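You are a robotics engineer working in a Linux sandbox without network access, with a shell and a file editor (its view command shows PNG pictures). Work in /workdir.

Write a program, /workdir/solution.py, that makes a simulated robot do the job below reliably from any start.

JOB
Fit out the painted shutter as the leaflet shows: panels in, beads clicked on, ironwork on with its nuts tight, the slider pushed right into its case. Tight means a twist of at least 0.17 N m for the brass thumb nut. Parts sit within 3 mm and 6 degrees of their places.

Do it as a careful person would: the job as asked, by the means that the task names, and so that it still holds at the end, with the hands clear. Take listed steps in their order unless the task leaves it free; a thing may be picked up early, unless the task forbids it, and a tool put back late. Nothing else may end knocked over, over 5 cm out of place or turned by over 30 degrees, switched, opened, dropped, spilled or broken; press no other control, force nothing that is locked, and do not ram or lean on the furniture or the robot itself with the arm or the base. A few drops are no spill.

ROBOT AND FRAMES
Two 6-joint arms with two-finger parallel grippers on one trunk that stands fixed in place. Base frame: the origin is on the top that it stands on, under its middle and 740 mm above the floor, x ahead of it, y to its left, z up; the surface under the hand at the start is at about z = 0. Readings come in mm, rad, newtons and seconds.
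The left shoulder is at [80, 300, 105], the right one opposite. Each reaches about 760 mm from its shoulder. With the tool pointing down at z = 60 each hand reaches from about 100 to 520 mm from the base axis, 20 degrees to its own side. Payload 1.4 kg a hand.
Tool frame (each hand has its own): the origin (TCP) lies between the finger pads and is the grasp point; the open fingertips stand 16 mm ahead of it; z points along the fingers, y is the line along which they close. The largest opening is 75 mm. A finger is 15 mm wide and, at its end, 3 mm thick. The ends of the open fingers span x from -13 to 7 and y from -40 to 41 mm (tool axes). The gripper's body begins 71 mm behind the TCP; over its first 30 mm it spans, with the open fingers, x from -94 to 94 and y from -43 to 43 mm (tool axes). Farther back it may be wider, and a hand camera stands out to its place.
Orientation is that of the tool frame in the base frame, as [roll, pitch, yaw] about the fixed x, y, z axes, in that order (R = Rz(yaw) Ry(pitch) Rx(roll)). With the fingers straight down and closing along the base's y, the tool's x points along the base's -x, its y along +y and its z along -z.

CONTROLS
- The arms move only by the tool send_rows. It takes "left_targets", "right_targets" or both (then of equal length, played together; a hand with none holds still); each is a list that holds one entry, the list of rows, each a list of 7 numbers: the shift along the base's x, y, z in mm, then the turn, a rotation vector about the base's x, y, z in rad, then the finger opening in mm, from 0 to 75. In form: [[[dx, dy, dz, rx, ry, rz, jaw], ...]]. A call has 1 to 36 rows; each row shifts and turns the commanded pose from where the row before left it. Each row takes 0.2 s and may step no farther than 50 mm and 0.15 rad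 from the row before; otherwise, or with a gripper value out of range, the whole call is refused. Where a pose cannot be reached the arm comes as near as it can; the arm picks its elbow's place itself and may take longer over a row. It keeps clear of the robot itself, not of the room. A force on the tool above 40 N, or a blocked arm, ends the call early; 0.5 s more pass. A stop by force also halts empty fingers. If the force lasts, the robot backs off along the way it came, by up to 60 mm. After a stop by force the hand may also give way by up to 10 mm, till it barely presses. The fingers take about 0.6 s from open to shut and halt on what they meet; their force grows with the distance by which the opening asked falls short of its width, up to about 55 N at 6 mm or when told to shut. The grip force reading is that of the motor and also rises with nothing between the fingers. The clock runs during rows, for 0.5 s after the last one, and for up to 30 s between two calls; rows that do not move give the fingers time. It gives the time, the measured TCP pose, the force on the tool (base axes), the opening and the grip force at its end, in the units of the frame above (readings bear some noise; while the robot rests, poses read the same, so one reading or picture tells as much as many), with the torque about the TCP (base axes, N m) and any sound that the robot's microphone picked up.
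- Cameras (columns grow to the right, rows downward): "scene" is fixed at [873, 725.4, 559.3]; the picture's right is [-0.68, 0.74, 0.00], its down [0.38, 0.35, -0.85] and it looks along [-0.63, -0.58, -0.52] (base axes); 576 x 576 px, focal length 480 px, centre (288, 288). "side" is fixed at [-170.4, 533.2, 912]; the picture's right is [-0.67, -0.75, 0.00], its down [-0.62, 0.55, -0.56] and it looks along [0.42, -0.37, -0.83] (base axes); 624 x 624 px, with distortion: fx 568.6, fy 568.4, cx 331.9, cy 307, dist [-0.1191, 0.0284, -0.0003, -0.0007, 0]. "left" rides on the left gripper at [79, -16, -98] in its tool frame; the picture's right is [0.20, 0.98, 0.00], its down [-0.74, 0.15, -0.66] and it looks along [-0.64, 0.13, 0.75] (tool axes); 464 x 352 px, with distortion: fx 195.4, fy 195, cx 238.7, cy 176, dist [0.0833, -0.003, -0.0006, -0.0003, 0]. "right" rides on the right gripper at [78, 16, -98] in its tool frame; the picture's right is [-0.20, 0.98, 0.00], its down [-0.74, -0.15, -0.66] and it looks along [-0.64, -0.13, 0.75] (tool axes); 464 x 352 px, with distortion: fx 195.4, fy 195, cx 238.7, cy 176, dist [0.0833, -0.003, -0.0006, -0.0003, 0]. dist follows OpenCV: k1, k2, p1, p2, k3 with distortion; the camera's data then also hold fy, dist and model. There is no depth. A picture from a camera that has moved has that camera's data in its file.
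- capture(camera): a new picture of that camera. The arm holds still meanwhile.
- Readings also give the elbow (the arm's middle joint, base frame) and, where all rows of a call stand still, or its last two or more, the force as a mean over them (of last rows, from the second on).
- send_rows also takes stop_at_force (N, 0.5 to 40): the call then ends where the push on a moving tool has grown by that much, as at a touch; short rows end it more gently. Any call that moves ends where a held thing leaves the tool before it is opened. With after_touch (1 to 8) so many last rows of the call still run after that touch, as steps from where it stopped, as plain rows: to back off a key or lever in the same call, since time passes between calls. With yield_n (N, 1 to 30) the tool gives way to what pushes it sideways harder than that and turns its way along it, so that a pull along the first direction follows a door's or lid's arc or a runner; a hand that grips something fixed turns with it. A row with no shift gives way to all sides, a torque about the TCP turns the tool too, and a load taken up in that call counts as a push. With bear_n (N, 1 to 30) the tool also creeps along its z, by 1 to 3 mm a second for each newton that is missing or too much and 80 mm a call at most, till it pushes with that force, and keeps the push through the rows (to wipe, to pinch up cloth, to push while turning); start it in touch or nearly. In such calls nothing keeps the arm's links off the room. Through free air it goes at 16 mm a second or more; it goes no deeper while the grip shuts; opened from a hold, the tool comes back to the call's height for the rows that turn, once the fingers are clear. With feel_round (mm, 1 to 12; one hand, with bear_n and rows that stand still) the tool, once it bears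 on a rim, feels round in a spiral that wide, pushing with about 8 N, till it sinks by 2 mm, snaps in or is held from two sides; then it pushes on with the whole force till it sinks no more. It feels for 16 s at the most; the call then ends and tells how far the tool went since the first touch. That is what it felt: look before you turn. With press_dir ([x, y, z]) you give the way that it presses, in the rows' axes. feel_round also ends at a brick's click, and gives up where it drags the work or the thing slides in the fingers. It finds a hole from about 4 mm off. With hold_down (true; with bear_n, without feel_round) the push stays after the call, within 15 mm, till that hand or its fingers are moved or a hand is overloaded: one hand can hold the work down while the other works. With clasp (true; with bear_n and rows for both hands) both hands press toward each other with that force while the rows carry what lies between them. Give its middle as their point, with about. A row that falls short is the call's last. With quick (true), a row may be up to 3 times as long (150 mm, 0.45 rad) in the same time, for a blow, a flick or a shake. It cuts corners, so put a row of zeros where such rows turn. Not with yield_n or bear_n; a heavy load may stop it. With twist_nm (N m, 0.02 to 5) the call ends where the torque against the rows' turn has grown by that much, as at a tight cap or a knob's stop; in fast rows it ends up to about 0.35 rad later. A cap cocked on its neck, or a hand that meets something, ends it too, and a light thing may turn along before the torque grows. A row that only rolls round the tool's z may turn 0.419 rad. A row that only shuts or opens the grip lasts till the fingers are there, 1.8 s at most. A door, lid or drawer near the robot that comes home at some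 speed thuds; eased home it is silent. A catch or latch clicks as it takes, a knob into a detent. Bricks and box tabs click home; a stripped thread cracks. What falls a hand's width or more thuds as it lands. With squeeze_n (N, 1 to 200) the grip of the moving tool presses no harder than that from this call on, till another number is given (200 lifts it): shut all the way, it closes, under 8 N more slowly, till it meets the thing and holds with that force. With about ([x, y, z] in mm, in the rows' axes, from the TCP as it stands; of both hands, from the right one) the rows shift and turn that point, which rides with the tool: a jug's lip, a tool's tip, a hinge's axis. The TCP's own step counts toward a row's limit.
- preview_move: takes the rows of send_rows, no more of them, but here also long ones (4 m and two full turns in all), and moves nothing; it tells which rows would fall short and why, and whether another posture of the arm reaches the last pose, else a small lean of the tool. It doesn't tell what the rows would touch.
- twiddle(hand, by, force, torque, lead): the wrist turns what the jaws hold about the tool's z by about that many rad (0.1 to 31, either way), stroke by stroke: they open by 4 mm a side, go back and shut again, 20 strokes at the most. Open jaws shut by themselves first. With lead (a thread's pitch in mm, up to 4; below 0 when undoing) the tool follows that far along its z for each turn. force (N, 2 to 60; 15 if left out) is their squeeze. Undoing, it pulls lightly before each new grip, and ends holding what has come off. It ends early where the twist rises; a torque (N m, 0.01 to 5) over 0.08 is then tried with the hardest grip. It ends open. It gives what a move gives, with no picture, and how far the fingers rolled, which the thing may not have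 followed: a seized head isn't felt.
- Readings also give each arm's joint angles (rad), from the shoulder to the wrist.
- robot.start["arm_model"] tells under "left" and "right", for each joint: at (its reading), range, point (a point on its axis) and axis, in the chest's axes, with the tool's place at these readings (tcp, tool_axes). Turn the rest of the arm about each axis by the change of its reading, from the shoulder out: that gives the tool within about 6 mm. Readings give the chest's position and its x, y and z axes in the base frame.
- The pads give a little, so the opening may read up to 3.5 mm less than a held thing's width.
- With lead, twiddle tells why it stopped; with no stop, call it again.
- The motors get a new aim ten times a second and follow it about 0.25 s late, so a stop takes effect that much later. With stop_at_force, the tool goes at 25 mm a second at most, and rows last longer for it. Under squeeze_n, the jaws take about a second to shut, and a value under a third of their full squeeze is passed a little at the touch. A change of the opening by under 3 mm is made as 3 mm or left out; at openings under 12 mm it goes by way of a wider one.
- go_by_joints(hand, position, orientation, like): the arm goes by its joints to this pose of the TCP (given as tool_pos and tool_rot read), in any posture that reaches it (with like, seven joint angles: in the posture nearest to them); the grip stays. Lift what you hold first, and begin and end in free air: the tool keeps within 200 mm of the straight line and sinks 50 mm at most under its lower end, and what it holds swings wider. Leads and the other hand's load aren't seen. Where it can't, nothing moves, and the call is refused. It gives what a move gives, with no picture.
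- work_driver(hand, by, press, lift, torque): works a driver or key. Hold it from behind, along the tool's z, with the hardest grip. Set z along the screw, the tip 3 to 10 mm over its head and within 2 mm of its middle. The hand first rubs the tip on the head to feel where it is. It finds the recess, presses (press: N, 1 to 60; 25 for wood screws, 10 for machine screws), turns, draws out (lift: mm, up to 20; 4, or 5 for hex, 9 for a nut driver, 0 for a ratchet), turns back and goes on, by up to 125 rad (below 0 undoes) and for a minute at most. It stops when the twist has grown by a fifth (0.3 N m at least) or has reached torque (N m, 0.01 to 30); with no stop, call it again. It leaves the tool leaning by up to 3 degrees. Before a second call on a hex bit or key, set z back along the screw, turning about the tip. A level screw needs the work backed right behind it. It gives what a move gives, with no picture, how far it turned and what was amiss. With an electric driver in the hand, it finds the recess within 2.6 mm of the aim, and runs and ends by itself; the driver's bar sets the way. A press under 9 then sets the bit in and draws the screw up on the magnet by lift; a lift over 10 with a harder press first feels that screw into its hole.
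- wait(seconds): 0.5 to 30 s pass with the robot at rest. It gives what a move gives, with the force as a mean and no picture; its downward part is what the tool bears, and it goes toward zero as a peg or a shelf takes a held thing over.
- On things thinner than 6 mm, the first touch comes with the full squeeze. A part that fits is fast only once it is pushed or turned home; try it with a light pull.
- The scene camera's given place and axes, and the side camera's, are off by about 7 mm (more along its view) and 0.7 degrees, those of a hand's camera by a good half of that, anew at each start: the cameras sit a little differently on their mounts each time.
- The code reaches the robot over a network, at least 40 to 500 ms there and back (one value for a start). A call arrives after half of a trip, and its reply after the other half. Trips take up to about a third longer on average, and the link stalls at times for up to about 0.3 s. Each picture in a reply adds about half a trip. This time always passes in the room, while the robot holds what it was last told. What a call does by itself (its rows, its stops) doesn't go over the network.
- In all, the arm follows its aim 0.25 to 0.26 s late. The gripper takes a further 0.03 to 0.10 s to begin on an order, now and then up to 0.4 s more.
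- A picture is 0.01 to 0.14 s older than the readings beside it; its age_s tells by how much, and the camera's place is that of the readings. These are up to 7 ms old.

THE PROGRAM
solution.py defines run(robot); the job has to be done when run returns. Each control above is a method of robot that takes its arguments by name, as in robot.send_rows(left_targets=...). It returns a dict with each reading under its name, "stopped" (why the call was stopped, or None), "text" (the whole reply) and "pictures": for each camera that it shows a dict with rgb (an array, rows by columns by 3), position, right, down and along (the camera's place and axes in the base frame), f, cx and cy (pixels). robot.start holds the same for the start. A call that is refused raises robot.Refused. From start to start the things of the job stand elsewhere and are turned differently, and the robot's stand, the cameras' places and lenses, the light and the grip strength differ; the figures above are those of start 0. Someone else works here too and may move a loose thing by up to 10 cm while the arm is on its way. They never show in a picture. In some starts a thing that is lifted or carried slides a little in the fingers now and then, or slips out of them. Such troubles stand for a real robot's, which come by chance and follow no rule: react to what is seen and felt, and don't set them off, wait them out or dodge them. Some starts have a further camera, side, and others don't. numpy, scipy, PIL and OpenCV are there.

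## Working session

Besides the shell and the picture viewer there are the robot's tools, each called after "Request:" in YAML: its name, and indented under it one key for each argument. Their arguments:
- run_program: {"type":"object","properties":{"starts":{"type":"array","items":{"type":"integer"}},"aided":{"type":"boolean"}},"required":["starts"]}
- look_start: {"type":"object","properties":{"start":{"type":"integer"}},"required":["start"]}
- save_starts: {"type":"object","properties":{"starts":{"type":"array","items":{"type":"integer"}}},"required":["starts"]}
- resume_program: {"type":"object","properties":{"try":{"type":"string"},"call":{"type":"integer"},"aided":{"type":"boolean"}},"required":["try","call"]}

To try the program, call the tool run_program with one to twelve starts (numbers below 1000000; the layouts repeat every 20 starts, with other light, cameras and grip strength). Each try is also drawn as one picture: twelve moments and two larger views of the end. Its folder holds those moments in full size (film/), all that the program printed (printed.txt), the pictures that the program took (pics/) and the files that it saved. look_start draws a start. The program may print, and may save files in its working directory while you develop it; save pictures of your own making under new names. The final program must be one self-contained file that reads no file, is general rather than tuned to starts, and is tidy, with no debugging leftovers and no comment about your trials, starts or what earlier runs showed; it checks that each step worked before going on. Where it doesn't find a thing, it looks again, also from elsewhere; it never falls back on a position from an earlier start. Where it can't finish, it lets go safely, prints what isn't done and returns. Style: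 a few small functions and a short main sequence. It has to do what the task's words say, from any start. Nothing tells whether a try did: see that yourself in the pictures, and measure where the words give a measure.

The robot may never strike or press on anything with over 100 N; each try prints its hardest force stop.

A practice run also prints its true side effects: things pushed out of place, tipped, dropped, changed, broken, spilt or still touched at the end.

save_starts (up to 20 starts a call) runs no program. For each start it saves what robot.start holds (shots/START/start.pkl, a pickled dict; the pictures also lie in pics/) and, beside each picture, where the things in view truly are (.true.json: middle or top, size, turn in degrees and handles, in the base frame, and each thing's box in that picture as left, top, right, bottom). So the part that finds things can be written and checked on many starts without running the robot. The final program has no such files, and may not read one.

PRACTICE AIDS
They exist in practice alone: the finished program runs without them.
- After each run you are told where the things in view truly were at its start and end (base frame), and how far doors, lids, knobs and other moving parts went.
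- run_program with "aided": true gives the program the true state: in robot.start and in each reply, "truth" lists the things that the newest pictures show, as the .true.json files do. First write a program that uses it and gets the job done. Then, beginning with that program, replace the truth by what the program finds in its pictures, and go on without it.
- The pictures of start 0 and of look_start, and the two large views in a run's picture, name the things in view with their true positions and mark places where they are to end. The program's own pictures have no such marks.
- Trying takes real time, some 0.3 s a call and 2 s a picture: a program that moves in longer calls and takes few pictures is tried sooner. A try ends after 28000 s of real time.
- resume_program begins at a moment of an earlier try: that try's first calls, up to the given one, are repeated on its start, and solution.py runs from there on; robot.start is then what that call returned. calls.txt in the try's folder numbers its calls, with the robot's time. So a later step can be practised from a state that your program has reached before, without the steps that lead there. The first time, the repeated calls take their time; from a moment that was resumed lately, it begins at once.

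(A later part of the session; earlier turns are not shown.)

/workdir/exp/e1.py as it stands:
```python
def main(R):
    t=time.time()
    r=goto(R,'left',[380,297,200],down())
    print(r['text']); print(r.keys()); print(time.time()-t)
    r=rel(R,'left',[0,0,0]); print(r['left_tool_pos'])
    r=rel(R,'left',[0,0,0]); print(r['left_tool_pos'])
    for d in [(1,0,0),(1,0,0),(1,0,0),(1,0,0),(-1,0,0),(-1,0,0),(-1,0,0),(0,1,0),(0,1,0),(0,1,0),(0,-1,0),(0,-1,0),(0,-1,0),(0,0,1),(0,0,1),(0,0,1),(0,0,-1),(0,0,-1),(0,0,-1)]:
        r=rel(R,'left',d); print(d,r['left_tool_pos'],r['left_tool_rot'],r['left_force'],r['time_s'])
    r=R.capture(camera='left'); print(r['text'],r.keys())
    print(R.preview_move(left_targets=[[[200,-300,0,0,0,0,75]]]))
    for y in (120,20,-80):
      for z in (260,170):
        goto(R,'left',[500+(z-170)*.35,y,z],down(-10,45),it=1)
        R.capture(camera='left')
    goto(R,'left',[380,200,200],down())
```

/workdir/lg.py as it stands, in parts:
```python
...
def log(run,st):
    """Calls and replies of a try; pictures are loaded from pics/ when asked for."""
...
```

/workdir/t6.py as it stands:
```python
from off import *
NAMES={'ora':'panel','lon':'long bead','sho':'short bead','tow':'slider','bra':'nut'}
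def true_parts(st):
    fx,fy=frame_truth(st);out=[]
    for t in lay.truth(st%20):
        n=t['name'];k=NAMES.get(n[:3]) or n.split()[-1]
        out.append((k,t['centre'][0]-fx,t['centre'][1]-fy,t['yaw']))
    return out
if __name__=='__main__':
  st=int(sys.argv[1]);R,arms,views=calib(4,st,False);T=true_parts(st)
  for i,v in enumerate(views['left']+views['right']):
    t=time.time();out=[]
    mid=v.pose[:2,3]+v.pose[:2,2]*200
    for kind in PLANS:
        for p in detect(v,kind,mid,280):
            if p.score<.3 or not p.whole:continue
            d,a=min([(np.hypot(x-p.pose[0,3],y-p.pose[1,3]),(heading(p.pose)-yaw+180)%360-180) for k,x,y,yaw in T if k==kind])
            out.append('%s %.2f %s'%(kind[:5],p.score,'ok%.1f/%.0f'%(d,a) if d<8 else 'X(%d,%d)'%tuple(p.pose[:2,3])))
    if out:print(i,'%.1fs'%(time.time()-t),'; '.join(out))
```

```bash
cd /workdir && cat src/e_job.py src/dev.py && cat exp/full.py exp/e8.py
```

```text
# ---------------------------------------------------------------- the job

UP, OUTSIDE = np.array([0., 0, 1]), np.array([0., -1, 0])
# For each kind: the side it comes from, how far from its place it first meets something, and how far when it is in.
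ENTRIES = {"panel": (UP, 11, 0), "long bead": (UP, 5, 0), "short bead": (UP, 13.5, 0), "hinge": (UP, 13.5, 0),
           "case": (UP, 13.5, 0), "handle": (UP, 13.5, 0), "nut": (UP, 10.5, 4.6), "slider": (OUTSIDE, 110.5, 0)}
# What the left hand looks at to see its side of the bench; mirrored for the right.
SIGHTS = [(120, 440), (150, 220), (40, 60), (-90, 0), (-150, 200), (-20, 320), (-130, 460)]
TUCKED = inverse(shift(270, 0, 200) @ turn(1, -.26) @ DOWN)
TIGHT = .27      # N m, with a margin for the wrist's friction


def track(view, arm, parts):
    """Finds the held part in the hand: near where it was taken, unless it has clearly slid."""
    tool = view.pose @ inv(arm.mount)

    def fitted(slide, doubt, reaches):
        return fit_part([view], Part(arm.held.kind, tool @ slide @ arm.taken), parts, doubt, reaches, tool)

    best = fitted(np.eye(4), spread((1.2, .3, .4), (.7, 1.2, .7)), (5, 3, 2, 2))
    slid = max((fitted(shift(x, 0, z) @ turn(1, a), spread((4, .3, 3), (.7, 6, .7)), (10, 7, 5, 3, 2, 2))
                for x, z, a in ((0, 0, 0), (0, 5, 0), (8, 0, 0), (-8, 0, 0), (0, 2, .2), (0, 2, -.2))), key=lambda p: p.score)
    say("    track %.2f" % best.score, mm(inv(tool) @ best.pose @ inv(arm.taken)), "%.2f" % slid.score, mm(inv(tool) @ slid.pose @ inv(arm.taken)))
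    if slid.score > best.score + .15:
        say("  SLID", mm(inv(tool) @ slid.pose @ inv(arm.taken)), "%.2f %.2f" % (best.score, slid.score))
        best, arm.taken = slid, inv(tool) @ slid.pose
    arm.held.pose, arm.held.score = inv(tool) @ best.pose, best.score


def twist_withstood(arm):
    """Twists the gripped nut harder and harder, and tells whether the wrist's torque shows that it is tight."""
    for _ in range(12):
        arm.play([arm.reading() @ turn(2, .03)], 0, rest=1, squeeze_n=45)
        torque = -np.dot(arm.read("moment"), arm.reading()[:3, 2])
        say("%.2f" % torque, end=" ")
        if torque > TIGHT:
            return True
    return False


class Job:
    def __init__(self, robot):
        self.robot, self.parts = robot, []
        self.arms = [Arm(robot, "left"), Arm(robot, "right")]
        self.working = self.arms[1]

    def loose(self, kind):
        return [p for p in self.parts if p.kind == kind and not p.fitted]

    def fitted(self):
        return [p for p in self.parts if p.fitted]

    def others(self, part):
        return [p for p in self.parts if p is not part]

    # ------------------------------------------------------------ getting about

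    def swing(self, arm, goal, jaw=None):
        """Goes to a pose by the joints, drawn in and up no more than it takes to keep clear of things."""
        ends = inverse(arm.reading()), inverse(arm.aim(goal))
        opening = max(arm.read("gripper_width"), jaw or 0)

        def gap(a):
            return clearance(arm, arm.true(forward(a)), opening, self.parts, arm.held)

        enough, ways = min(14, gap(ends[0]) - 1, gap(ends[1]) - 1), []
        for tuck in (0, .1, .2, .35, .6, 1):
            corners = [ends[0], *(a + tuck * (TUCKED - a) * (0, 1, 1, 1, 1, 0) for a in ends), ends[1]]
            ways.append((min(map(gap, joint_path(corners, .07))), corners))
            if ways[-1][0] >= enough:
                break
        stopped = arm.play(map(forward, joint_path(max(ways, key=lambda way: way[0])[1])), jaw)
        if stopped:
            raise Trouble(stopped)
        arm.settle(goal, 4, 2)

    def park(self, arm):
        self.swing(arm, arm.stand @ spot(0, 0, 0, 35 * arm.side) @ shift(210, 0, 150) @ turn(1, -.1) @ DOWN)

    def travel(self, arm, goal, jaw=None):
        if self.working is not arm:
            self.park(self.working)
        self.working = arm
        self.swing(arm, arm.leaned(goal), jaw)

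    def rise(self, arm, height):
        arm.settle(arm.leaned(shift(0, 0, height) @ arm.tool()), 4, 3)

    # ------------------------------------------------------------ looking

    def look(self, arm):
        """Takes a picture, and refines the arm's model and the held part's pose by it."""
        view = arm.capture()
        arm.mask_hand(view)
        arm.learn(view, self.parts + ([Part(arm.held.kind, arm.tool() @ arm.held.pose)] if arm.held else []))
        if arm.held:
            track(view, arm, self.parts)
            note_held(view, arm, self.parts)
        return view

    def stations(self, arm, roll=0):
        """Tool poses from which this hand sees its side of the bench."""
        for x, y in SIGHTS:
            x, y, _ = carry(inv(arm.stand), (x, y * arm.side, 0))
            radius = np.clip(np.hypot(x, y) - 70, 165, 430)
            tilt = np.clip((np.hypot(x, y) - radius - 25) / 250, -.2, .35)
            yield arm.stand @ turn(2, np.arctan2(y, x)) @ spot(radius, 0, 175, roll) @ turn(1, -tilt) @ DOWN

    def look_around(self, point):
        """Views of a spot from three sides, by the nearer hand."""
        arm = min(self.arms, key=lambda a: abs(norm(a.stand[:2, 3] - point[:2]) - 250))
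        radial, views = np.degrees(np.arctan2(*(point - arm.stand[:3, 3])[1::-1])), []
        for roll in (70, 0, -70):
            poses = [spot(*point[:2], height, radial + roll) @ shift(out, 0, 0) @ turn(1, -tilt) @ DOWN
                     for height in (105, 140) for out, tilt in ((-45, .25), (-10, 0), (40, -.2), (-120, .45), (-200, .6))]
            poses = [p for p in poses if slack(arm.angles(p)) > .05 and clearance(arm, p, 75, self.parts) > 20]
            if poses:
                self.travel(arm, poses[0], 75)
                views.append(self.look(arm))
        return views

    def scan(self, view, kinds):
        """Takes the loose parts in view into the list; of those that overlap or are too many, the better seen stay."""
        kept = self.fitted()
        found = [p for kind in kinds for p in detect(view, kind, view.pose[:2, 3] + 180 * view.pose[:2, 2], 270, kept)
                 if p.whole and p.score > .5]
        for part in found:
            part.sure = part.score > .62 and part.pose[2, 2] > .998
        for part in sorted(found + [p for p in self.parts if not p.fitted], key=lambda p: -p.score - p.shape.radius / 400):
            if sum(p.kind == part.kind for p in kept) < len(STEPS[part.kind]) and not any(part.overlaps(p) for p in kept):
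                kept.append(part)
        self.parts = kept

    def locate(self, kind, guess):
        """Studies from several sides how a part that is not on the list lies, at or near a guessed pose."""
        point = carry(guess, SHAPES[kind].middle)
        views, leads = self.look_around(point), []
        seen = [(p, view) for view in views for p in detect(view, kind, point[:2], 200, self.fitted())]
        for part, view in sorted(seen, key=lambda pair: -pair[0].score)[:8] + [(Part(kind, guess), v) for v in views[:1]]:
            if (not any(part.overlaps(p) for p in self.loose(kind))
                    and not any(norm(part.middle() - p.middle()) < 3 for p, _ in leads)):
                leads.append((part, view))
        found = [examine([view] + [v for v in views if v is not view], kind, part.pose, self.parts)
                 for part, view in leads[:3] + leads[3:][-1:]]
        part = max(found, key=lambda p: p.score, default=Part(kind, guess))
        say("  locate", self.robot.n, kind, len(views), " ".join("%.2f" % p.score for p in found), mm(part.pose))
        note_part(views, part)
        if part.score > .36:
            part.pose, part.sure, part.studied = nearest_alike(kind, part.pose, guess), True, True
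            self.parts.append(part)

    def search(self, kind):
        """Looks over the whole bench, in more and more ways, till a loose part of this kind is found."""
        for roll, arm in itertools.product((0, 65, -65), sorted(self.arms, key=lambda a: a is not self.working)):
            for pose in self.stations(arm, roll):
                self.travel(arm, pose, 75)
                self.scan(self.look(arm), [kind])
                say("  search", self.robot.n, kind, len(self.loose(kind)))
                if self.loose(kind):
                    return

    def survey(self):
        """Finds the shutter, calibrates each arm on it and lists the loose parts."""
        pictures = self.robot.start["pictures"]
        shutter = shutter_match([View(pictures[c]) for c in ("scene", "side") if c in pictures], (350, 0), 600, range(-12, 13, 3))
        for arm in self.arms:
            arm.stand = inv(shutter) @ arm.foot
        for arm in self.arms:
            for roll in (0, 20, -20):
                views = []
                for pose in list(self.stations(arm, roll)):
                    self.travel(arm, pose, 75)
                    views.append(arm.capture())
                if arm.calibrate(views, (2, 3, 1, 4, 5, 0, 6)):
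                    break
            else:
                raise Trouble(f"the {arm.name} camera cannot make out the shutter")
            for view in views:
                self.scan(view, STEPS)

    # ------------------------------------------------------------ handling

    def confirm(self, arm, part, thorough):
        """Looks at a loose part from near, and makes sure that it still lies as expected."""
        view, others = self.look(arm), self.others(part)
        seen, rivals = refit([view], part.kind, part.pose, others), []
        if thorough and not part.studied:
            rivals = [examine([view], part.kind, seen.pose, others)] + detect(view, part.kind, part.pose[:2, 3], 140, self.fitted())
        rival = max([p.score for p in rivals if p.overlaps(seen)
                     and apart(nearest_alike(p.kind, p.pose, seen.pose), seen.pose) > 12], default=0)
        say("  confirm %d %.2f" % (self.robot.n, seen.score), mm(inv(part.pose) @ seen.pose), "%.2f" % rival)
        note_part([view], seen)
        if seen.score < max(rival, .4 if thorough and not part.studied else .28) or apart(seen.pose, part.pose) > 15:
            part.sure = False
            raise Trouble("it lies otherwise than it seemed")
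        part.pose = seen.pose

    def pick(self, arm, part, grip):
        self.travel(arm, shift(0, 0, 45) @ part.pose @ grip.pose @ shift(0, 0, -10), 75)
        self.confirm(arm, part, True)
        arm.move(arm.leaned(shift(0, 0, 12) @ part.pose @ grip.pose @ shift(0, 0, -10)), jaw=grip.opening, rest=1)
        self.confirm(arm, part, False)
        goal = part.pose @ grip.pose
        arm.settle(goal @ shift(0, 0, -17), 1.2, 3)
        arm.settle(goal, 1.2, 3)
        say("  at grip", mm(inv(goal) @ arm.tool()), end="")
        width = arm.grip(0)
        say(" width", width, mm(inv(goal) @ arm.tool()))
        part.sure = part.studied = False
        if abs(width - grip.width + .5) > 3.2:
            arm.grip(grip.opening)
            raise Trouble("the grip failed")
        self.parts.remove(part)
        part.pose = arm.taken = from_vector(to_vector(inv(arm.tool()) @ goal) * (1, 0, 1, 0, 1, 0)) @ inv(grip.pose)
        arm.held, arm.grasp = part, grip
        self.rise(arm, 30)

    def release(self, arm):
        """Opens the fingers and draws them clear."""
        part, arm.held = arm.held, None
        part.pose = arm.tool() @ part.pose
        self.parts.append(part)
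        sideways = arm.tool()[2, 2] > -.4
        arm.grip(arm.grasp.opening + 12 * sideways)
        arm.settle(arm.leaned(arm.tool() @ shift(0, 0, -45 if sideways else -20)), 4, 2)
        self.rise(arm, 30)
        arm.grip(75)
        return part

    def set_down(self, arm, pose):
        self.travel(arm, shift(0, 0, 25) @ pose @ inv(arm.held.pose))
        self.look(arm)
        arm.settle(shift(0, 0, 7) @ pose @ inv(arm.held.pose), 2, 2)
        arm.move(shift(0, 0, -3) @ pose @ inv(arm.held.pose), stop_at_force=10)
        say("  set down", self.robot.n, mm(inv(pose) @ arm.tool() @ arm.held.pose), brief(arm))
        part = self.release(arm)
        part.sure = pose[2, 2] > .999
        floor = carry(pose, part.shape.corners)[:, 2].min() - part.shape.corners[:, 2].min()
        lying = laid(part.kind, stance(part.kind, pose))
        part.pose = spot(*part.middle()[:2], floor, heading(part.pose)) @ shift(*-part.shape.middle[:2], 0) @ lying

    def insert(self, arm, place):
        """Lines the held part up with its place and pushes it in, feeling for the way where it catches."""
        out, first, last = ENTRIES[arm.held.kind]

        def tool_at(distance):
            return shift(*distance * out) @ place @ inv(arm.held.pose)

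        def is_in():
            say("  in?", self.robot.n, mm(inv(place) @ arm.tool() @ arm.held.pose), brief(arm))
            miss = (arm.tool() @ arm.held.pose - place)[:3, 3] - last * out
            return -3.2 < miss @ out < 2.9 and norm(np.cross(miss, out)) < 4.5

        for distance, within in ((first + 12, 2), (first + 5, .8), (first + 2, .7)):
            self.look(arm)
            arm.settle(arm.leaned(tool_at(distance)), within, 4)
        say("  hover", self.robot.n, mm(inv(place) @ arm.tool() @ arm.held.pose))
        arm.heard = ""
        arm.move(tool_at(first - 2), stop_at_force=12)
        for feel in (0, 3):
            if feel:
                arm.press(-out, 12, feel_round=feel)
                if is_in():
                    return True
            arm.move(tool_at(last - 3), stop_at_force=14)
            arm.press(-out, 10)
            if is_in():
                return True
        return False

    def drive_home(self, arm):
        """Clicks a bead on or pushes the slider to its stop, and then eases the push."""
        kind = arm.held.kind
        for newtons in [18] if kind == "slider" else (18, 26, 30) if "bead" in kind else []:
            if "snap" not in arm.heard:
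                arm.press(-ENTRIES[kind][0], newtons)
                say("  pressed", newtons, (arm.tool() @ arm.held.pose)[:3, 3], brief(arm))
        arm.press(-ENTRIES[kind][0], 1)
        return "bead" not in kind or "snap" in arm.heard

    def tighten(self, arm, place):
        """Runs the nut down, stroke by stroke, till it withstands a measured twist."""
        nut, arm.held = arm.held, None
        run, tight, empty = stroke(arm, place, self.parts), False, 0
        start = int(np.argmin([apart(arm.tool(), tool) for tool in run]))
        say("  stroke", len(run), start, end=" ")
        for k in range(700 // len(run)):
            stopped = arm.play([arm.reading()] + [arm.aim(t) for t in run[start::3]], 0, squeeze_n=22, twist_nm=.1, quick=True)
            empty = 0 if arm.read("gripper_width") > 18 else empty + 1
            if stopped or empty:
                say("\n  stop", k, arm.read("moment"), brief(arm)[:90], end=" ")
            tight = bool(stopped) and not empty and twist_withstood(arm)
            if tight or empty == 3:
                break
            end, start = int(np.argmin([apart(arm.tool(), tool) for tool in run])), 0
            arm.play([arm.reading()] + [arm.aim(t) for t in run[end::-3] + run[:1]], 36, quick=True)
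        say("strokes", k, tight, arm.heard)
        after_tight(self, arm)
        arm.play([], 36, rest=1, squeeze_n=200)
        arm.held = nut
        return tight

    def sits(self, part, place, views):
        part.pose = place
        fit_part(views, part, self.others(part), spread((1.2, 1.2, .4), (.4, .4, 1.2)))
        say("  result %d %.2f %.2f" % (self.robot.n, part.score, inside_score(views, part)), mm(inv(place) @ part.pose))
        note_part(views, part)
        return part.score * inside_score(views, part) > .33 and apart(part.pose, place) < 3

    def put(self, arm, place):
        """Puts the held part in its place, makes it fast there and checks how it sits."""
        kind = arm.held.kind
        out, first, _ = ENTRIES[kind]
        self.travel(arm, shift(*(first + 20) * out + 20 * (UP - out * out[2])) @ place @ inv(arm.held.pose))
        for _ in range(3):
            if self.insert(arm, place) and self.drive_home(arm):
                fast = kind != "nut" or self.tighten(arm, place)
                part = self.release(arm)
                part.fitted = fast and (self.sits(part, place, [self.look(arm)])
                                        or self.sits(part, place, self.look_around(place[:3, 3])))
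                if not part.fitted:
                    raise Trouble("it does not sit fast in its place")
                return
            arm.settle(shift(*(first + 8) * out) @ place @ inv(arm.held.pose), 3, 2)
        if "bead" in kind:    # then its groove is taken to face up
            arm.held.pose = arm.taken = arm.taken @ rolled(kind, 180)
        raise Trouble("it does not go in")

    def free_hand(self):
        """After a mishap: sets down what the hand still holds, or finds what it has lost."""
        arm = self.working
        self.rise(arm, 25)
        if arm.held:
            kind, back = arm.held.kind, inv(arm.held.pose)
            roll = stance(kind, DOWN @ arm.held.pose)
            poses = [s @ laid(kind, roll) for s in free_spots(arm, kind, roll, self.parts)]
            spots = [(norm((p @ back - arm.tool())[:2, 3]) / 100 + float(reach_cost(arm, p @ back)), (p,)) for p in poses]
            _, choice = cheapest(spots, lambda pose: room_cost(arm, pose @ back, arm.grasp, self.parts))
            self.set_down(arm, *choice)
        if arm.lost:
            self.locate(*arm.lost)
            arm.lost = None

    def next_part(self, kind, place):
        """The loose part of this kind that is nearest to a place, once it is known how it lies."""
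        for _ in range(6):
            if not self.loose(kind):
                self.search(kind)
            part = min(self.loose(kind), key=lambda p: norm((p.pose - place)[:2, 3]), default=None)
            if part is None:
                break
            if part.sure:
                return part
            self.parts.remove(part)
            self.locate(kind, part.pose)

    def fit(self, kind, place):
        """Brings a part of this kind to its place, by way of other spots where one grip won't do."""
        mishap = None
        for _ in range(24):
            try:
                if mishap:
                    self.free_hand()
                mishap, part = None, self.next_part(kind, place)
                if part is None:
                    break
                cost, move = plan(self.arms, part, place, self.parts)
                if move is None:
                    part.sure = False
                    raise Trouble("it is out of reach")
                arm, grip, pose = move
                say(kind, self.robot.n, arm.name, "tilt %.0f" % np.degrees(np.arccos(-(part.pose @ grip.pose)[2, 2].clip(-1, 1))), "cost %.1f" % cost, mm(part.pose), "->", mm(pose))
                self.pick(arm, part, grip)
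                if norm((pose - place)[:3, 3]) < 1:
                    return self.put(arm, pose)
                self.set_down(arm, pose)
            except Trouble as trouble:
                mishap = trouble
                say("  TROUBLE", self.robot.n, trouble, brief(self.working))
        raise Trouble(mishap or "it was not found")




# ======== DEV
import pickle, time, re, os, traceback
np.set_printoptions(precision=1,suppress=True,linewidth=200)
FILES={}
def out(name,mode='wb'):
    if name not in FILES: FILES[name]=open(name,mode)
    return FILES[name]
def keep(name,item): pickle.dump(item,out(name));out(name).flush()
def say(*a,end='\n'): print(*a,end=end,file=out('say.txt','w'),flush=True)
class Overtime(BaseException): pass
WALL=4500
def mm(T): return '('+' '.join('%.1f'%v for v in to_vector(T)*(1,1,1,57.3,57.3,57.3))+')'
def brief(arm):
    t=[l for l in arm.reply['text'].split('\n') if not re.match(r'(left|right)[_ ](tool|force|moment|grip|joint|elbow|mean)|chest|time_s|truth',l)]
    t=re.sub(r'; the commanded pose[^/]*| \((left|right) hand\)|the (left|right) tool |stopped in ','',' / '.join(t)).replace('the force on the tool changed by as much as was asked','FORCE')
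    return 'F%s w%.1f %s'%(np.array(arm.read('force')),arm.read('gripper_width'),t[:200])
def light(r): return {**r,'pictures':{c:None for c in r.get('pictures',{})}}
class Rec:
    def __init__(s,robot):
        s.r=robot; s.Refused=robot.Refused; s.start=robot.start; s.truth=robot.start.get('truth'); s.n=0; s.t0=time.time(); s.waited=s.sim=0
        keep('log.stream',('start',{},light(robot.start)))
    def __getattr__(s,n):
        if n.startswith('__'): raise AttributeError(n)
        def f(**k):
            t=time.time()
            if t-s.t0>WALL: raise Overtime
            r=getattr(s.r,n)(**k); r['wall']=time.time()-t; r['cpu']=time.process_time(); s.waited+=r['wall']; s.sim=r.get('time_s',s.sim)
            keep('log.stream',(n,k,light(r))); s.truth=r.get('truth',s.truth); s.n+=1
            return r
        return f
def snap(job):
    d=dict(parts=[(p.kind,p.pose,p.score,p.fitted) for p in job.parts],working=job.working and job.working.name,
      arms=[{k:v for k,v in vars(a).items() if k not in('robot','held','grasp')} for a in job.arms])
    for a in d['arms']: a['reply']={k:v for k,v in a['reply'].items() if k!='pictures'}
    return pickle.loads(pickle.dumps(d))
def restore(job,d):
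    job.parts=[]
    for k,pose,sc,f in d['parts']:
        p=Part(k,pose,sc);p.fitted=f;p.sure=True;job.parts.append(p)
    for a,v in zip(job.arms,d['arms']):
        vars(a).update(v)
        if a.name==d['working']:job.working=a
SNAPS={};LOOKS=[]
_learn=Arm.learn
def learn(arm,view,parts,**k):
    a=_learn(arm,view,parts,**k);view.look=dict(n=view.n,arm=arm.name,pose=view.pose.copy(),mount=arm.mount,width=view.width,agreement=a,held=False,
        part=None,parts=[(q.kind,q.pose.copy(),q.fitted) for q in parts]);LOOKS.append(view.look)
    return a
Arm.learn=learn
def note_held(view,arm,parts):
    view.look.update(held=True,part=(arm.held.kind,arm.held.pose.copy(),arm.held.score),before=arm.taken.copy(),parts=[(q.kind,q.pose.copy(),q.fitted) for q in parts])
def note_part(views,p):
    for v in views:v.look.update(part=(p.kind,p.pose.copy(),p.score),parts=[q for q in v.look['parts'] if q[2] or q[0]!=p.kind or norm((q[1]-p.pose)[:3,3])>25])
def after_tight(job,arm):pass
TABLE={0: [873.0, 725.0, 559.0], 1: [1027.0, 992.0, 647.0], 2: [854.0, 797.0, 456.0], 3: [-318.0, 815.0, 563.0], 4: [-587.0, 935.0, 531.0], 5: [3.0, 67.0, 1156.0], 6: [961.0, 1674.0, 510.0], 7: [210.0, 1009.0, 592.0], 8: [-634.0, 1102.0, 386.0], 9: [-28.0, 1021.0, 346.0], 10: [-471.0, 1146.0, 544.0], 11: [-560.0, 1190.0, 486.0], 12: [-376.0, 1110.0, 614.0], 13: [933.0, 1055.0, 650.0], 14: [-586.0, 1020.0, 522.0], 15: [-360.0, 915.0, 499.0], 16: [7.0, -493.0, 1036.0], 17: [-269.0, 966.0, 570.0], 18: [217.0, 1426.0, 553.0], 19: [17.0, -571.0, 898.0]}
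def which(R): return min(TABLE,key=lambda s:norm(np.subtract(R.start["pictures"]["scene"]["position"],TABLE[s])))
_capture=Arm.capture
def capture(arm):
    v=_capture(arm);v.n=getattr(arm.robot,'n',0);return v
Arm.capture=capture
def run(robot):
    R=Rec(robot);t=time.process_time()
    try: main(R)
    except Overtime: say('OVERTIME');print('OVERTIME')
    except Exception: say(traceback.format_exc());print('CRASH')
    finally:
        import resource
        say('calls',R.n,'cpu %.0f'%(time.process_time()-t),'waited %.0f'%R.waited,'wall %.0f'%(time.time()-R.t0),'sim',R.sim,'MB',resource.getrusage(0).ru_maxrss//1024)
        pickle.dump(SNAPS,open('snaps.pkl','wb'));pickle.dump(LOOKS,open('looks.pkl','wb'))
def whole(job,R,skip=True):
    for kind,places in STEPS.items():
        for k,place in enumerate(places):
            SNAPS[R.n]=snap(job)
            try: job.fit(kind,place)
            except Trouble as t:
                say('FAILED',kind,k,t);print('FAILED',kind,k,t)
                if not skip:return
                job.free_hand()
    job.park(job.working);say('END')
def main(R):
    job=Job(R);job.survey()
    say('start',which(R),'missing',[k for k in STEPS if sum(p.kind==k for p in job.parts)<len(STEPS[k])],' '.join('%s%.2f'%(p.kind[:2],p.score) for p in job.parts))
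    whole(job,R)
def whole(job,R,skip=True):
    for kind,places in STEPS.items():
        for k,place in enumerate(places):
            SNAPS[R.n]=snap(job)
            try: job.fit(kind,place)
            except Trouble as t:
                say('FAILED',kind,k,t);print('FAILED',kind,k,t)
                if not skip:return
                job.free_hand()
    job.park(job.working);say('END')
def main(R):
    job=Job(R);job.survey()
    say('start',which(R),'missing',[k for k in STEPS if sum(p.kind==k for p in job.parts)<len(STEPS[k])],' '.join('%s%.2f'%(p.kind[:2],p.score) for p in job.parts))
    whole(job,R)
def after_tight(job,arm):
    if which(job.robot) in (0,3) and sum(p.kind=='nut' and p.fitted for p in job.parts)==4:
        say('STRIP',end=' ')
        for _ in range(30):
            arm.play([arm.reading()@turn(2,.03)],0,rest=1,squeeze_n=200);say('%.2f/%.2f'%(-np.dot(arm.read("moment"),arm.reading()[:3,2]),arm.read('tool_rot')[2]),arm.reply.get('heard',''),end=' ')
            if 'crack' in arm.heard or arm.read('gripper_width')<18:break
        say()
```

View /workdir/start0/pics/000_side.png

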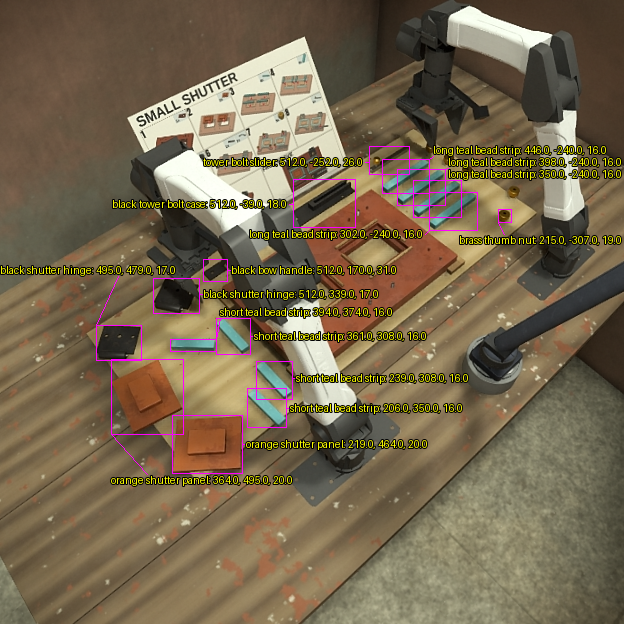

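```bash
cd /workdir; cat lg.py sy.sh cl.py; ls runs runs/008 | head -50; cat mock.py | head -150
```

```text
import pickle,cv2,numpy as np,glob
def rundir(run,start=None):
    return glob.glob(f'/workdir/runs/{run:03d}_start{"*" if start is None else start}')[0]
def load(run,start=None):
    L=pickle.load(open(rundir(run,start)+'/log.pkl','rb'));out=[]
    for n,k,r in L:
        if 'left_tool_pos' in r:last=r
        if n=='capture':
            out.append((k['camera'],r['pictures'][k['camera']],last))
    return out
def sheet(ims,path,cols=4,s=1,labels=None,flip=True):
    t=[]
    for i,im in enumerate(ims):
        im=np.ascontiguousarray(im[::-1,::-1,::-1] if flip else im[:,:,::-1])
        if s!=1: im=cv2.resize(im,None,fx=s,fy=s,interpolation=cv2.INTER_CUBIC if s>1 else cv2.INTER_AREA)
        cv2.putText(im,str(labels[i] if labels else i),(5,22),0,.7,(0,255,255),2);t.append(im)
    while len(t)%cols:t.append(t[0]*0)
    cv2.imwrite(path,np.vstack([np.hstack(t[k:k+cols]) for k in range(0,len(t),cols)]))
def crops(items,path,cols=3,size=(640,480),gam=.65):
    t=[]
    for im,x,y,w in items:
        im=im[::-1,::-1,::-1];h=w*size[1]/size[0];s=size[0]/w
        c=cv2.warpAffine(np.ascontiguousarray(im),np.array([[s,0,-s*(x-w/2)],[0,s,-s*(y-h/2)]]),size,flags=cv2.INTER_CUBIC)
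        t.append((255*(c/255.)**gam).astype(np.uint8))
    while len(t)%cols:t.append(t[0]*0)
    cv2.imwrite(path,np.vstack([np.hstack(t[k:k+cols]) for k in range(0,len(t),cols)]))
import json,os
def picture(d,name):
    p=json.load(open(f'{d}/{name}.json'))
    p={k:np.array(v) if isinstance(v,list) else v for k,v in p.items()}
    p['rgb']=cv2.imread(f'{d}/{name}.png')[:,:,::-1].copy();return p
def stream(path):
    out=[]
    with open(path,'rb') as f:
        while True:
            try: out.append(pickle.load(f))
            except Exception: return out
class Pics(dict):
    def __init__(s,d,names): dict.__init__(s,names);s.d=d
    def __getitem__(s,c): return picture(s.d,dict.__getitem__(s,c))
def log(run,st):
    """Calls and replies of a try; pictures are loaded from pics/ when asked for."""
    d=rundir(run,st)
    if os.path.exists(d+'/log.pkl'): return pickle.load(open(d+'/log.pkl','rb'))
    L=stream(d+'/log.stream')
    names=sorted((f[:-4] for f in os.listdir(d+'/pics') if f.endswith('.png') and not f.startswith('000')),key=lambda f:int(f.split('_')[0]))
    it=iter(names)
    for n,k,r in L:
        if n=='start': r['pictures']=Pics(d,{c:'pics/000_'+c for c in r['pictures']})
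        elif n=='capture': r['pictures']=Pics(d,{k['camera']:'pics/'+next(it,'')})
    return L
#!/bin/sh
# sy.sh RUN START [pattern to drop]
grep -v -E "track|search .* \[\]|^  File|^    |Traceback|${3:-zzzz}" /workdir/runs/$(printf %03d $1)_start$2/say.txt | sed -e 's/-0\.0\b/0/g; s/\b0\.0\b/0/g; s/  */ /g' | cut -c1-${W:-190}
"""cl.py RUN START FROM TO: calls in brief"""
import sys,pickle,re,numpy as np,lg
np.set_printoptions(precision=1,suppress=True,linewidth=200)
L=lg.log(int(sys.argv[1]),int(sys.argv[2]))
for i in range(int(sys.argv[3]),int(sys.argv[4])+1):
    n,k,r=L[i]
    if n=='capture':
        t=[(x['name'][-8:],x.get('centre')) for x in r.get('truth',[]) if len(sys.argv)>5 and sys.argv[5] in x['name']]
        print(i,'cap',k['camera'],t);continue
    a='left' if 'left_targets' in k or k.get('hand')=='left' else 'right'
    rows=k.get(a+'_targets',[[]])[0];o={x:v for x,v in k.items() if 'targets' not in x and x!='press_dir'}
    print(i,a[0],len(rows),'d',np.sum(rows,0)[:3] if rows else '','jaw',rows[-1][6] if rows else '',o or '','t%.0f'%r['time_s'],np.array(r[a+'_tool_pos']),'F',np.array(r[a+'_force']),'M',r[a+'_moment'][2],'w',r[a+'_gripper_width'],'g',r[a+'_grip_force'],(r['stopped'] or '')[:50],r.get('heard',''))
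runs:
002_start4
003_start4
004_start0
004_start11
004_start5
005_start1
005_start2
005_start3
006_start4
007_start0
007_start1
007_start10
007_start11
007_start15
007_start17
007_start19
007_start2
007_start3
007_start5
007_start7
007_start8
008_start0
008_start1
008_start10
008_start11
008_start15
008_start16
008_start17
008_start18
008_start19
008_start2
008_start3
008_start5
"""dev only: kinematic stand-in for logic tests.  python mock.py START [slip_every]"""
import sys,pickle,copy,os,numpy as np,cv2
sys.path.insert(0,'/workdir')
import solution as S
from solution import *
from t6 import true_parts
from off import frame_truth
RGB=np.array([np.exp(c[0]/.45-(c[1]+c[2])/3)*np.exp([c[1],0,c[2]])-8 for c in COLOURS]);RGB[BENCH]=(110,95,78);RGB[STEEL]=(190,190,195);RGB[BLACK]=(40,40,40)
class Mock:
    class Refused(Exception):pass
    def __init__(s,st,slip=0):
        s.start=pickle.load(open(f'/workdir/shots/{st}/start.pkl','rb'));s.state={k:v for k,v in s.start.items() if k!='pictures'}
        s.W=shift(*frame_truth(st),0);s.arms={n:Arm(s,n) for n in('left','right')};s.T={n:a.foot@a.reading() for n,a in s.arms.items()}
        s.parts=[Part(k,spot(x,y,ground(np.array([[x,y,0.]]))[0],yaw+(90 if k=='short bead' else 0))) for k,x,y,yaw in true_parts(st)]
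        s.parts+=[Part('nut',spot(x,-418,9)) for x in(-25,31,87,143)]
        for p in s.parts:
            if st in(2,19) and p.kind=='short bead' and p.pose[0,3]<-150:p.pose=resting(p.shape,spot(-170,140,0,90)@rolled(p.kind,90),[])[0]
        s.held={n:None for n in s.arms};s.w={n:75. for n in s.arms};s.t=0;s.slip=slip;s.picks=0;s.turned=0;s.rng=np.random.default_rng(st);s.doom=None
    def reply(s,**k):
        for n,T in s.T.items():
            s.state.update({n+'_tool_pos':T[:3,3].tolist(),n+'_tool_rot':Rotation.from_matrix(T[:3,:3]).as_euler('xyz').tolist(),n+'_gripper_width':s.w[n]})
        return {**s.state,'stopped':None,'text':'','time_s':s.t,**k}
    def drop(s,n,tumble=False):
        p=s.held[n][0];s.held[n]=None
        if min(norm((p.pose-q)[:3,3]) for q in STEPS[p.kind])<7 and p.pose[2,2]>.9:
            p.pose=min((v for q in STEPS[p.kind] for v in variants(p.kind,q)),key=lambda v:apart(v,p.pose));return
        roll=stance(p.kind,p.pose) if not tumble else s.rng.choice((0,*ROLLS.get(p.kind,())))
        print('   mock drop',p.kind,roll,p.middle()) if tumble or roll else 0
        p.pose=resting(p.shape,spot(*p.middle()[:2],0,heading(p.pose)+tumble*s.rng.uniform(-40,40))@laid(p.kind,roll),[q for q in s.parts if q is not p])[-1]
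    def send_rows(s,**k):
        n='left' if 'left_targets' in k else 'right';rows=k[n+'_targets'][0];out={};assert 1<=len(rows)<=36
        for r in rows:
            q=3 if k.get('quick') else 1
            if norm(r[:3])>50*q or norm(r[3:6])>.15*q:raise s.Refused('row too long')
            T=s.T[n].copy();T[:3,3]+=r[:3];T[:3,:3]=cv2.Rodrigues(np.array(r[3:6]))[0]@T[:3,:3];s.T[n]=T;s.t+=.2;tool=inv(s.W)@T
            if s.held[n]:
                p=s.held[n][0];q=min(STEPS[p.kind],key=lambda q:norm((q-p.pose)[:3,3]));d=(tool@s.held[n][1]-q)[:3,3];out_,_,last=ENTRIES[p.kind];last=last*(s.turned<1)
                if norm(d)<16 and d@out_<last:T[:3,3]+=out_*(last-d@out_);tool=inv(s.W)@T
            if slack(inverse(inv(s.arms[n].foot)@T))<-.01:print('   unreachable row',inverse(inv(s.arms[n].foot)@T).round(2))
            if r[6]==0 and not s.held[n]:
                s.w[n]=0
                for p in s.parts:
                    for g in GRIPS[p.kind]:
                        if norm((p.pose@g.pose-tool)[:3,3])<6 and abs((p.pose@g.pose)[:3,1]@tool[:3,1])>.95:s.held[n]=(p,inv(tool)@p.pose);s.w[n]=g.width-1
                if 'twist_nm' not in k:
                    s.picks+=1;s.turned=0;s.doom=int(s.rng.integers(3,14)) if s.slip and s.picks%s.slip==0 else None
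            elif r[6]>0:
                s.w[n]=r[6]
                if s.held[n]:s.drop(n)
            if s.held[n]:
                s.held[n][0].pose=tool@s.held[n][1]
                if s.doom is not None:
                    s.doom-=1
                    if s.doom<0:s.drop(n,True);s.w[n]=0;s.doom=None;return s.reply(stopped='it left the tool')
                if 'twist_nm' in k:
                    s.turned-=r[5]
                    if s.turned>39:return s.reply(stopped='twist')
        s.state[n+'_moment']=[0,0,.3*(s.turned>39)]
        if k.get('bear_n',0)>17:out['heard']='snap'
        return s.reply(**out)
    def twiddle(s,**k):return s.reply(stopped='twist')
    def capture(s,camera):
        a=s.arms[camera];cam=s.T[camera]@a.given_mount;pic=dict(s.start['pictures'][camera]);pic.update(position=cam[:3,3],right=cam[:3,0],down=cam[:3,1],along=cam[:3,2])
        v=View(pic);u=np.stack(np.meshgrid(np.arange(0,464,2)+.5,np.arange(0,352,2)+.5),-1).reshape(-1,1,2)
        K=np.array([[v.focal[0],0,v.centre[0]],[0,v.focal[1],v.centre[1]],[0,0,1]]);rays=np.c_[cv2.undistortPoints(u,K,v.lens)[:,0],np.ones(len(u))]
        back=inv(cam)@s.W;_,m,nr=cast([(SHUTTER,back)]+[(p.shape,back@p.pose) for p in s.parts],rays)
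        im=cv2.resize((RGB[m]*(.7+.4*(nr@back[:3,2]))[:,None]).reshape(176,232,3).clip(0,255).astype(np.uint8),(464,352),interpolation=cv2.INTER_LINEAR)
        for f in v.pixels(carry(inv(a.given_mount),a.fingers(s.w[camera]))):cv2.fillPoly(im,[np.rint(16*np.vstack([f,(f[-1,0],400),(f[0,0],400)])).astype(np.int32)],(25,25,25),cv2.LINE_AA,4)
        pic['rgb']=im;return {'pictures':{camera:pic}}
if __name__=='__main__':
    m=Mock(int(sys.argv[1]),int(sys.argv[2]) if len(sys.argv)>2 else 0);d=f'/workdir/tmp/mock{sys.argv[1]}';os.makedirs(d,exist_ok=True);os.chdir(d);S.say=lambda *a,end='\n':print(*a,end=end,flush=True);S.run(m)
    print('left over:',[(p.kind,p.pose[:3,3]) for p in m.parts if min(norm((p.pose-q)[:3,3]) for q in STEPS[p.kind])>3][:4],'time',m.t)ls: cannot access 'runs/008': No such file or directory
```

```bash
cd /workdir && for s in 2 3 16 19; do echo "== $s"; grep -n -E "body|short bead [0-9]" runs/008_start$s/say.txt | cut -c1-260 | head -12; done; grep -l preview exp/*.py; cat exp/base.py | head -60
```

```text
== 2
66:short bead 207 left tilt 10 cost 0.1 (22.3 241.0 9.0 -0.0 -0.0 173.1) -> (0.0 -145.0 36.7 0.0 0.0 180.0)
69:  locate 217 short bead 3 0.82 0.03 (-25.1 235.6 8.8 -0.5 -1.9 172.7)
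70:short bead 217 left tilt 10 cost 0.1 (-25.1 235.6 8.8 -0.5 -1.9 172.7) -> (0.0 -145.0 36.7 0.0 0.0 180.0)
81:short bead 248 left tilt 0 cost 0.0 (-108.6 266.4 9.0 -0.0 -0.0 106.9) -> (0.0 -25.0 36.7 0.0 0.0 0.0)
91:short bead 277 left tilt 0 cost 0.0 (32.8 290.2 9.0 -0.0 -0.0 -0.2) -> (0.0 25.0 36.7 0.0 0.0 0.0)
104:  search 307 short bead 0
105:  search 309 short bead 0
106:  search 311 short bead 0
107:  search 313 short bead 0
108:  search 315 short bead 1
109:  locate 321 short bead 3 0.75 (-170.3 122.1 7.5 66.7 68.3 72.3)
110:short bead 321 left tilt 3 cost 3.1 (-170.3 122.1 7.5 66.7 68.3 72.3) -> (-93.4 120.0 41.1 23.5 23.5 87.8)
== 3
66:short bead 221 left tilt 5 cost 0.0 (33.9 243.2 9.0 -0.0 -0.0 0.0) -> (0.0 -145.0 36.7 0.0 0.0 0.0)
77:short bead 254 left tilt 0 cost 0.0 (-88.5 243.3 9.0 0.0 0.0 0.7) -> (0.0 -25.0 36.7 0.0 0.0 0.0)
88:short bead 284 left tilt 0 cost 0.0 (107.6 444.5 9.0 -0.0 -0.0 103.9) -> (0.0 25.0 36.7 0.0 0.0 180.0)
99:  search 314 short bead 0
100:  search 317 short bead 0
101:  search 319 short bead 0
102:  search 321 short bead 0
103:  search 323 short bead 0
104:  search 325 short bead 0
105:  search 327 short bead 0
106:  search 330 short bead 0
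107:  search 332 short bead 0
== 16
68:  locate 217 short bead 3 0.75 (-173.0 203.5 4.7 -4.4 -8.2 54.5)
69:short bead 217 left tilt 26 cost 0.6 (-173.0 203.5 4.7 -4.4 -8.2 54.5) -> (0.0 -145.0 36.7 0.0 0.0 0.0)
74:short bead 232 left tilt 20 cost 0.7 (34.5 242.9 9.0 -0.0 0.0 0.2) -> (0.0 -145.0 36.7 0.0 0.0 180.0)
87:  locate 275 short bead 3 0.72 (-173.1 203.3 4.6 -5.2 -7.2 54.6)
88:short bead 275 left tilt 12 cost 0.9 (-173.1 203.3 4.6 -5.2 -7.2 54.6) -> (0.0 -25.0 36.7 0.0 0.0 180.0)
93:  locate 295 short bead 3 0.70 (-172.9 203.6 4.4 -5.8 -6.1 54.7)
94:short bead 295 left tilt 15 cost 1.3 (-172.9 203.6 4.4 -5.8 -6.1 54.7) -> (0.0 -25.0 36.7 0.0 0.0 180.0)
99:  locate 316 short bead 3 0.70 (-173.0 203.3 4.7 -4.5 -8.8 54.5)
100:short bead 316 left tilt 13 cost 0.4 (-173.0 203.3 4.7 -4.5 -8.8 54.5) -> (0.0 -25.0 36.7 0.0 0.0 180.0)
105:  locate 336 short bead 3 0.69 (-173.0 203.4 4.5 -5.1 -7.4 54.6)
106:short bead 336 left tilt 12 cost 0.9 (-173.0 203.4 4.5 -5.1 -7.4 54.6) -> (0.0 -25.0 36.7 0.0 0.0 180.0)
111:  locate 356 short bead 3 0.70 (-173.1 203.5 4.3 -5.2 -6.4 54.7)
== 19
64:  locate 217 short bead 3 0.82 (-174.8 154.2 9.0 62.4 72.9 76.9)
65:short bead 217 left tilt 15 cost 4.0 (-174.8 154.2 9.0 62.4 72.9 76.9) -> (-93.4 120.0 41.1 23.5 23.5 87.8)
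70:  locate 236 short bead 3 0.81 (-174.8 154.3 9.1 62.2 72.8 77.1)
71:short bead 236 left tilt 15 cost 4.0 (-174.8 154.3 9.1 62.2 72.8 77.1) -> (-93.4 120.0 41.1 23.5 23.5 87.8)
76:  locate 255 short bead 3 0.84 (-174.8 154.2 9.1 62.4 73.0 76.9)
77:short bead 255 left tilt 15 cost 4.0 (-174.8 154.2 9.1 62.4 73.0 76.9) -> (-93.4 120.0 41.1 23.5 23.5 87.8)
82:  locate 274 short bead 3 0.81 (-174.8 154.2 8.9 62.3 72.9 76.9)
83:short bead 274 left tilt 15 cost 4.0 (-174.8 154.2 8.9 62.3 72.9 76.9) -> (-93.4 120.0 41.1 23.5 23.5 87.8)
88:  locate 293 short bead 3 0.81 (-174.8 154.1 8.9 62.3 72.9 77.0)
89:short bead 293 left tilt 15 cost 4.0 (-174.8 154.1 8.9 62.3 72.9 77.0) -> (-93.4 120.0 41.1 23.5 23.5 87.8)
94:  locate 312 short bead 3 0.82 (-174.6 154.3 8.8 61.8 72.4 77.4)
95:short bead 312 left tilt 15 cost 4.0 (-174.6 154.3 8.8 61.8 72.4 77.4) -> (-93.4 120.0 41.1 23.5 23.5 87.8)
exp/e1.py
import numpy as np, pickle, time, cv2
from scipy.spatial.transform import Rotation as Rot
np.set_printoptions(precision=1,suppress=True,linewidth=160)
SIDE={'left':1,'right':-1}
def rot(ax,a):
    c,s=np.cos(a),np.sin(a);M=np.eye(4);i,j=(ax+1)%3,(ax+2)%3
    M[i,i]=M[j,j]=c;M[j,i]=s;M[i,j]=-s;return M
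def tr(x,y,z):
    M=np.eye(4);M[:3,3]=x,y,z;return M
FLIP=np.diag([-1.,1,-1,1])
LO=np.array([-2.5,-1.5,-1.24,-3.05,-1.5,-2.03]);HI=np.array([2.5,2.0,1.45,-.05,1.5,2.03])
def fk(h,a):
    return tr(60,300*SIDE[h],105)@rot(2,a[0])@tr(20,0,0)@rot(1,a[1])@tr(0,0,264)@rot(1,a[2])@tr(245,0,60)@rot(1,a[3])@tr(0,0,-74)@rot(0,a[4])@rot(2,a[5])@tr(-44,0,-166.25)@FLIP
def ik(h,T):
    W=T@FLIP@tr(44,0,166.25);d=W[:3,3]-(60,300*SIDE[h],105)
    a0=np.arctan2(d[1],d[0]);M=rot(2,-a0)[:3,:3]@W[:3,:3]
    p=np.arctan2(M[0,2],M[2,2]);a4=-np.arcsin(np.clip(M[1,2],-1,1));a5=np.arctan2(M[1,0],M[1,1])
    r=np.hypot(d[0],d[1])-20+74*np.sin(p);z=d[2]+74*np.cos(p);L2=np.hypot(245,60)
    c=(r*r+z*z-264**2-L2**2)/(2*264*L2)
    if abs(c)>1: return None
    b=np.arccos(c);a1=np.arctan2(r,z)-np.arctan2(L2*np.sin(b),264+L2*np.cos(b));a2=b-np.arctan2(245,60)
    a=np.array([a0,a1,a2,p-a1-a2,a4,a5])
    return a if ((a>=LO)&(a<=HI)).all() else None
def joints(r,h):
    q=r[h+'_joint angles'];s=SIDE[h]
    return np.array([-s*q[0],q[1],q[3]-np.pi/2,q[4]-np.pi/2,s*(q[5]-np.pi/2),s*q[6]])
def tool(r,h):
    T=tr(*r[h+'_tool_pos']);T[:3,:3]=Rot.from_euler('xyz',r[h+'_tool_rot']).as_matrix();return T
def P(x,y,z,yaw=0,tilt=0): return tr(x,y,z)@rot(2,np.radians(yaw))@rot(1,-np.radians(tilt))@FLIP
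LOG=[]
class Rec:
    def __init__(s,robot):
        s.r=robot; s.last=robot.start; s.Refused=robot.Refused; s.start=robot.start
        s.cmd={h:tool(s.last,h) for h in SIDE}; s.jaw={h:75 for h in SIDE}
        LOG.append(('start',{},robot.start))
    def __getattr__(s,n):
        def f(**k):
            r=getattr(s.r,n)(**k); LOG.append((n,k,r))
            if 'left_tool_pos' in r: s.last=r
            return r
        return f
def play(R,h,Ts,jaw=None,rest=0,**k):
    if jaw is not None: R.jaw[h]=jaw
    rows=[]
    for T in Ts:
        C=R.cmd[h];rows.append([*map(float,T[:3,3]-C[:3,3]),*map(float,Rot.from_matrix(T[:3,:3]@C[:3,:3].T).as_rotvec()),R.jaw[h]]);R.cmd[h]=T
    rows+=[[0]*6+[R.jaw[h]]]*rest
    for i in range(0,len(rows),36): r=R.send_rows(**{h+'_targets':[rows[i:i+36]]},**k)
    if r['stopped'] or 'out of reach' in r['text']: print('STOP',r['stopped'],[l for l in r['text'].split('\n') if 'reach' in l]); R.cmd[h]=tool(r,h)
    return r
def line(R,h,T,step=30,**k):
    C=R.cmd[h];d=T[:3,3]-C[:3,3];w=Rot.from_matrix(T[:3,:3]@C[:3,:3].T).as_rotvec()
    n=int(max(1,np.ceil(np.linalg.norm(d)/step),np.ceil(np.linalg.norm(w)/.14)));Ts=[]
    for t in np.arange(1,n+1)/n:
        M=tr(*(C[:3,3]+t*d));M[:3,:3]=Rot.from_rotvec(t*w).as_matrix()@C[:3,:3];Ts.append(M)
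    return play(R,h,Ts,**k)
def jmove(R,h,T,**k):
    b=ik(h,T)
    if b is None: print('no ik',h,T[:3,3]);return None
    a=ik(h,R.cmd[h]); a=joints(R.last,h) if a is None else a
```

```bash
cd /workdir && cat exp/e1.py | grep -n -B3 -A6 preview; python - <<'E'
import lg
for st in (2,19,16):
    L=lg.log(8,st);n=0
    for i,(c,k,r) in enumerate(L):
        t=r.get('text','')
        if 'body' in t:
            print(st,i,[l for l in t.split('\n') if 'body' in l]);n+=1
            if n>2:break
E
grep -h -i -A8 preview runs/002_start4/printed.txt | head -40
```

```text
7-    for d in [(1,0,0),(1,0,0),(1,0,0),(1,0,0),(-1,0,0),(-1,0,0),(-1,0,0),(0,1,0),(0,1,0),(0,1,0),(0,-1,0),(0,-1,0),(0,-1,0),(0,0,1),(0,0,1),(0,0,1),(0,0,-1),(0,0,-1),(0,0,-1)]:
8-        r=rel(R,'left',d); print(d,r['left_tool_pos'],r['left_tool_rot'],r['left_force'],r['time_s'])
9-    r=R.capture(camera='left'); print(r['text'],r.keys())
10:    print(R.preview_move(left_targets=[[[200,-300,0,0,0,0,75]]]))
11-    for y in (120,20,-80):
12-      for z in (260,170):
13-        goto(R,'left',[500+(z-170)*.35,y,z],down(-10,45),it=1)
14-        R.capture(camera='left')
15-    goto(R,'left',[380,200,200],down())
2 330 ["left hand out of reach, approached as far as the arm can: row 12 (row 12: the arm would meet the robot's body; short by 21.0 mm and 0.087 rad)"]
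2 331 ["left hand out of reach, approached as far as the arm can: row 1 (row 1: the arm would meet the robot's body; short by 19.0 mm and 0.105 rad)"]
2 332 ["left hand out of reach, approached as far as the arm can: row 1 (row 1: the arm would meet the robot's body; short by 19.0 mm and 0.105 rad)"]
19 220 ["left hand out of reach, approached as far as the arm can: row 1 (row 1: the arm would meet the robot's body; short by 7.0 mm and 0.0 rad)"]
19 222 ["left hand out of reach, approached as far as the arm can: row 1 (row 1: the arm would meet the robot's body; short by 12.0 mm and 0.035 rad)"]
19 223 ["left hand out of reach, approached as far as the arm can: row 1 (row 1: the arm would meet the robot's body; short by 14.0 mm and 0.035 rad)"]
16 218 ["left hand out of reach, approached as far as the arm can: row 5 (row 5: the arm would meet the robot's body; short by 9.0 mm and 0.07 rad)"]
16 219 ["left hand out of reach, approached as far as the arm can: row 1 (row 1: the arm would meet the robot's body; short by 10.0 mm and 0.07 rad)"]
16 220 ["left hand out of reach, approached as far as the arm can: row 1 (row 1: the arm would meet the robot's body; short by 10.0 mm and 0.07 rad)"]
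```

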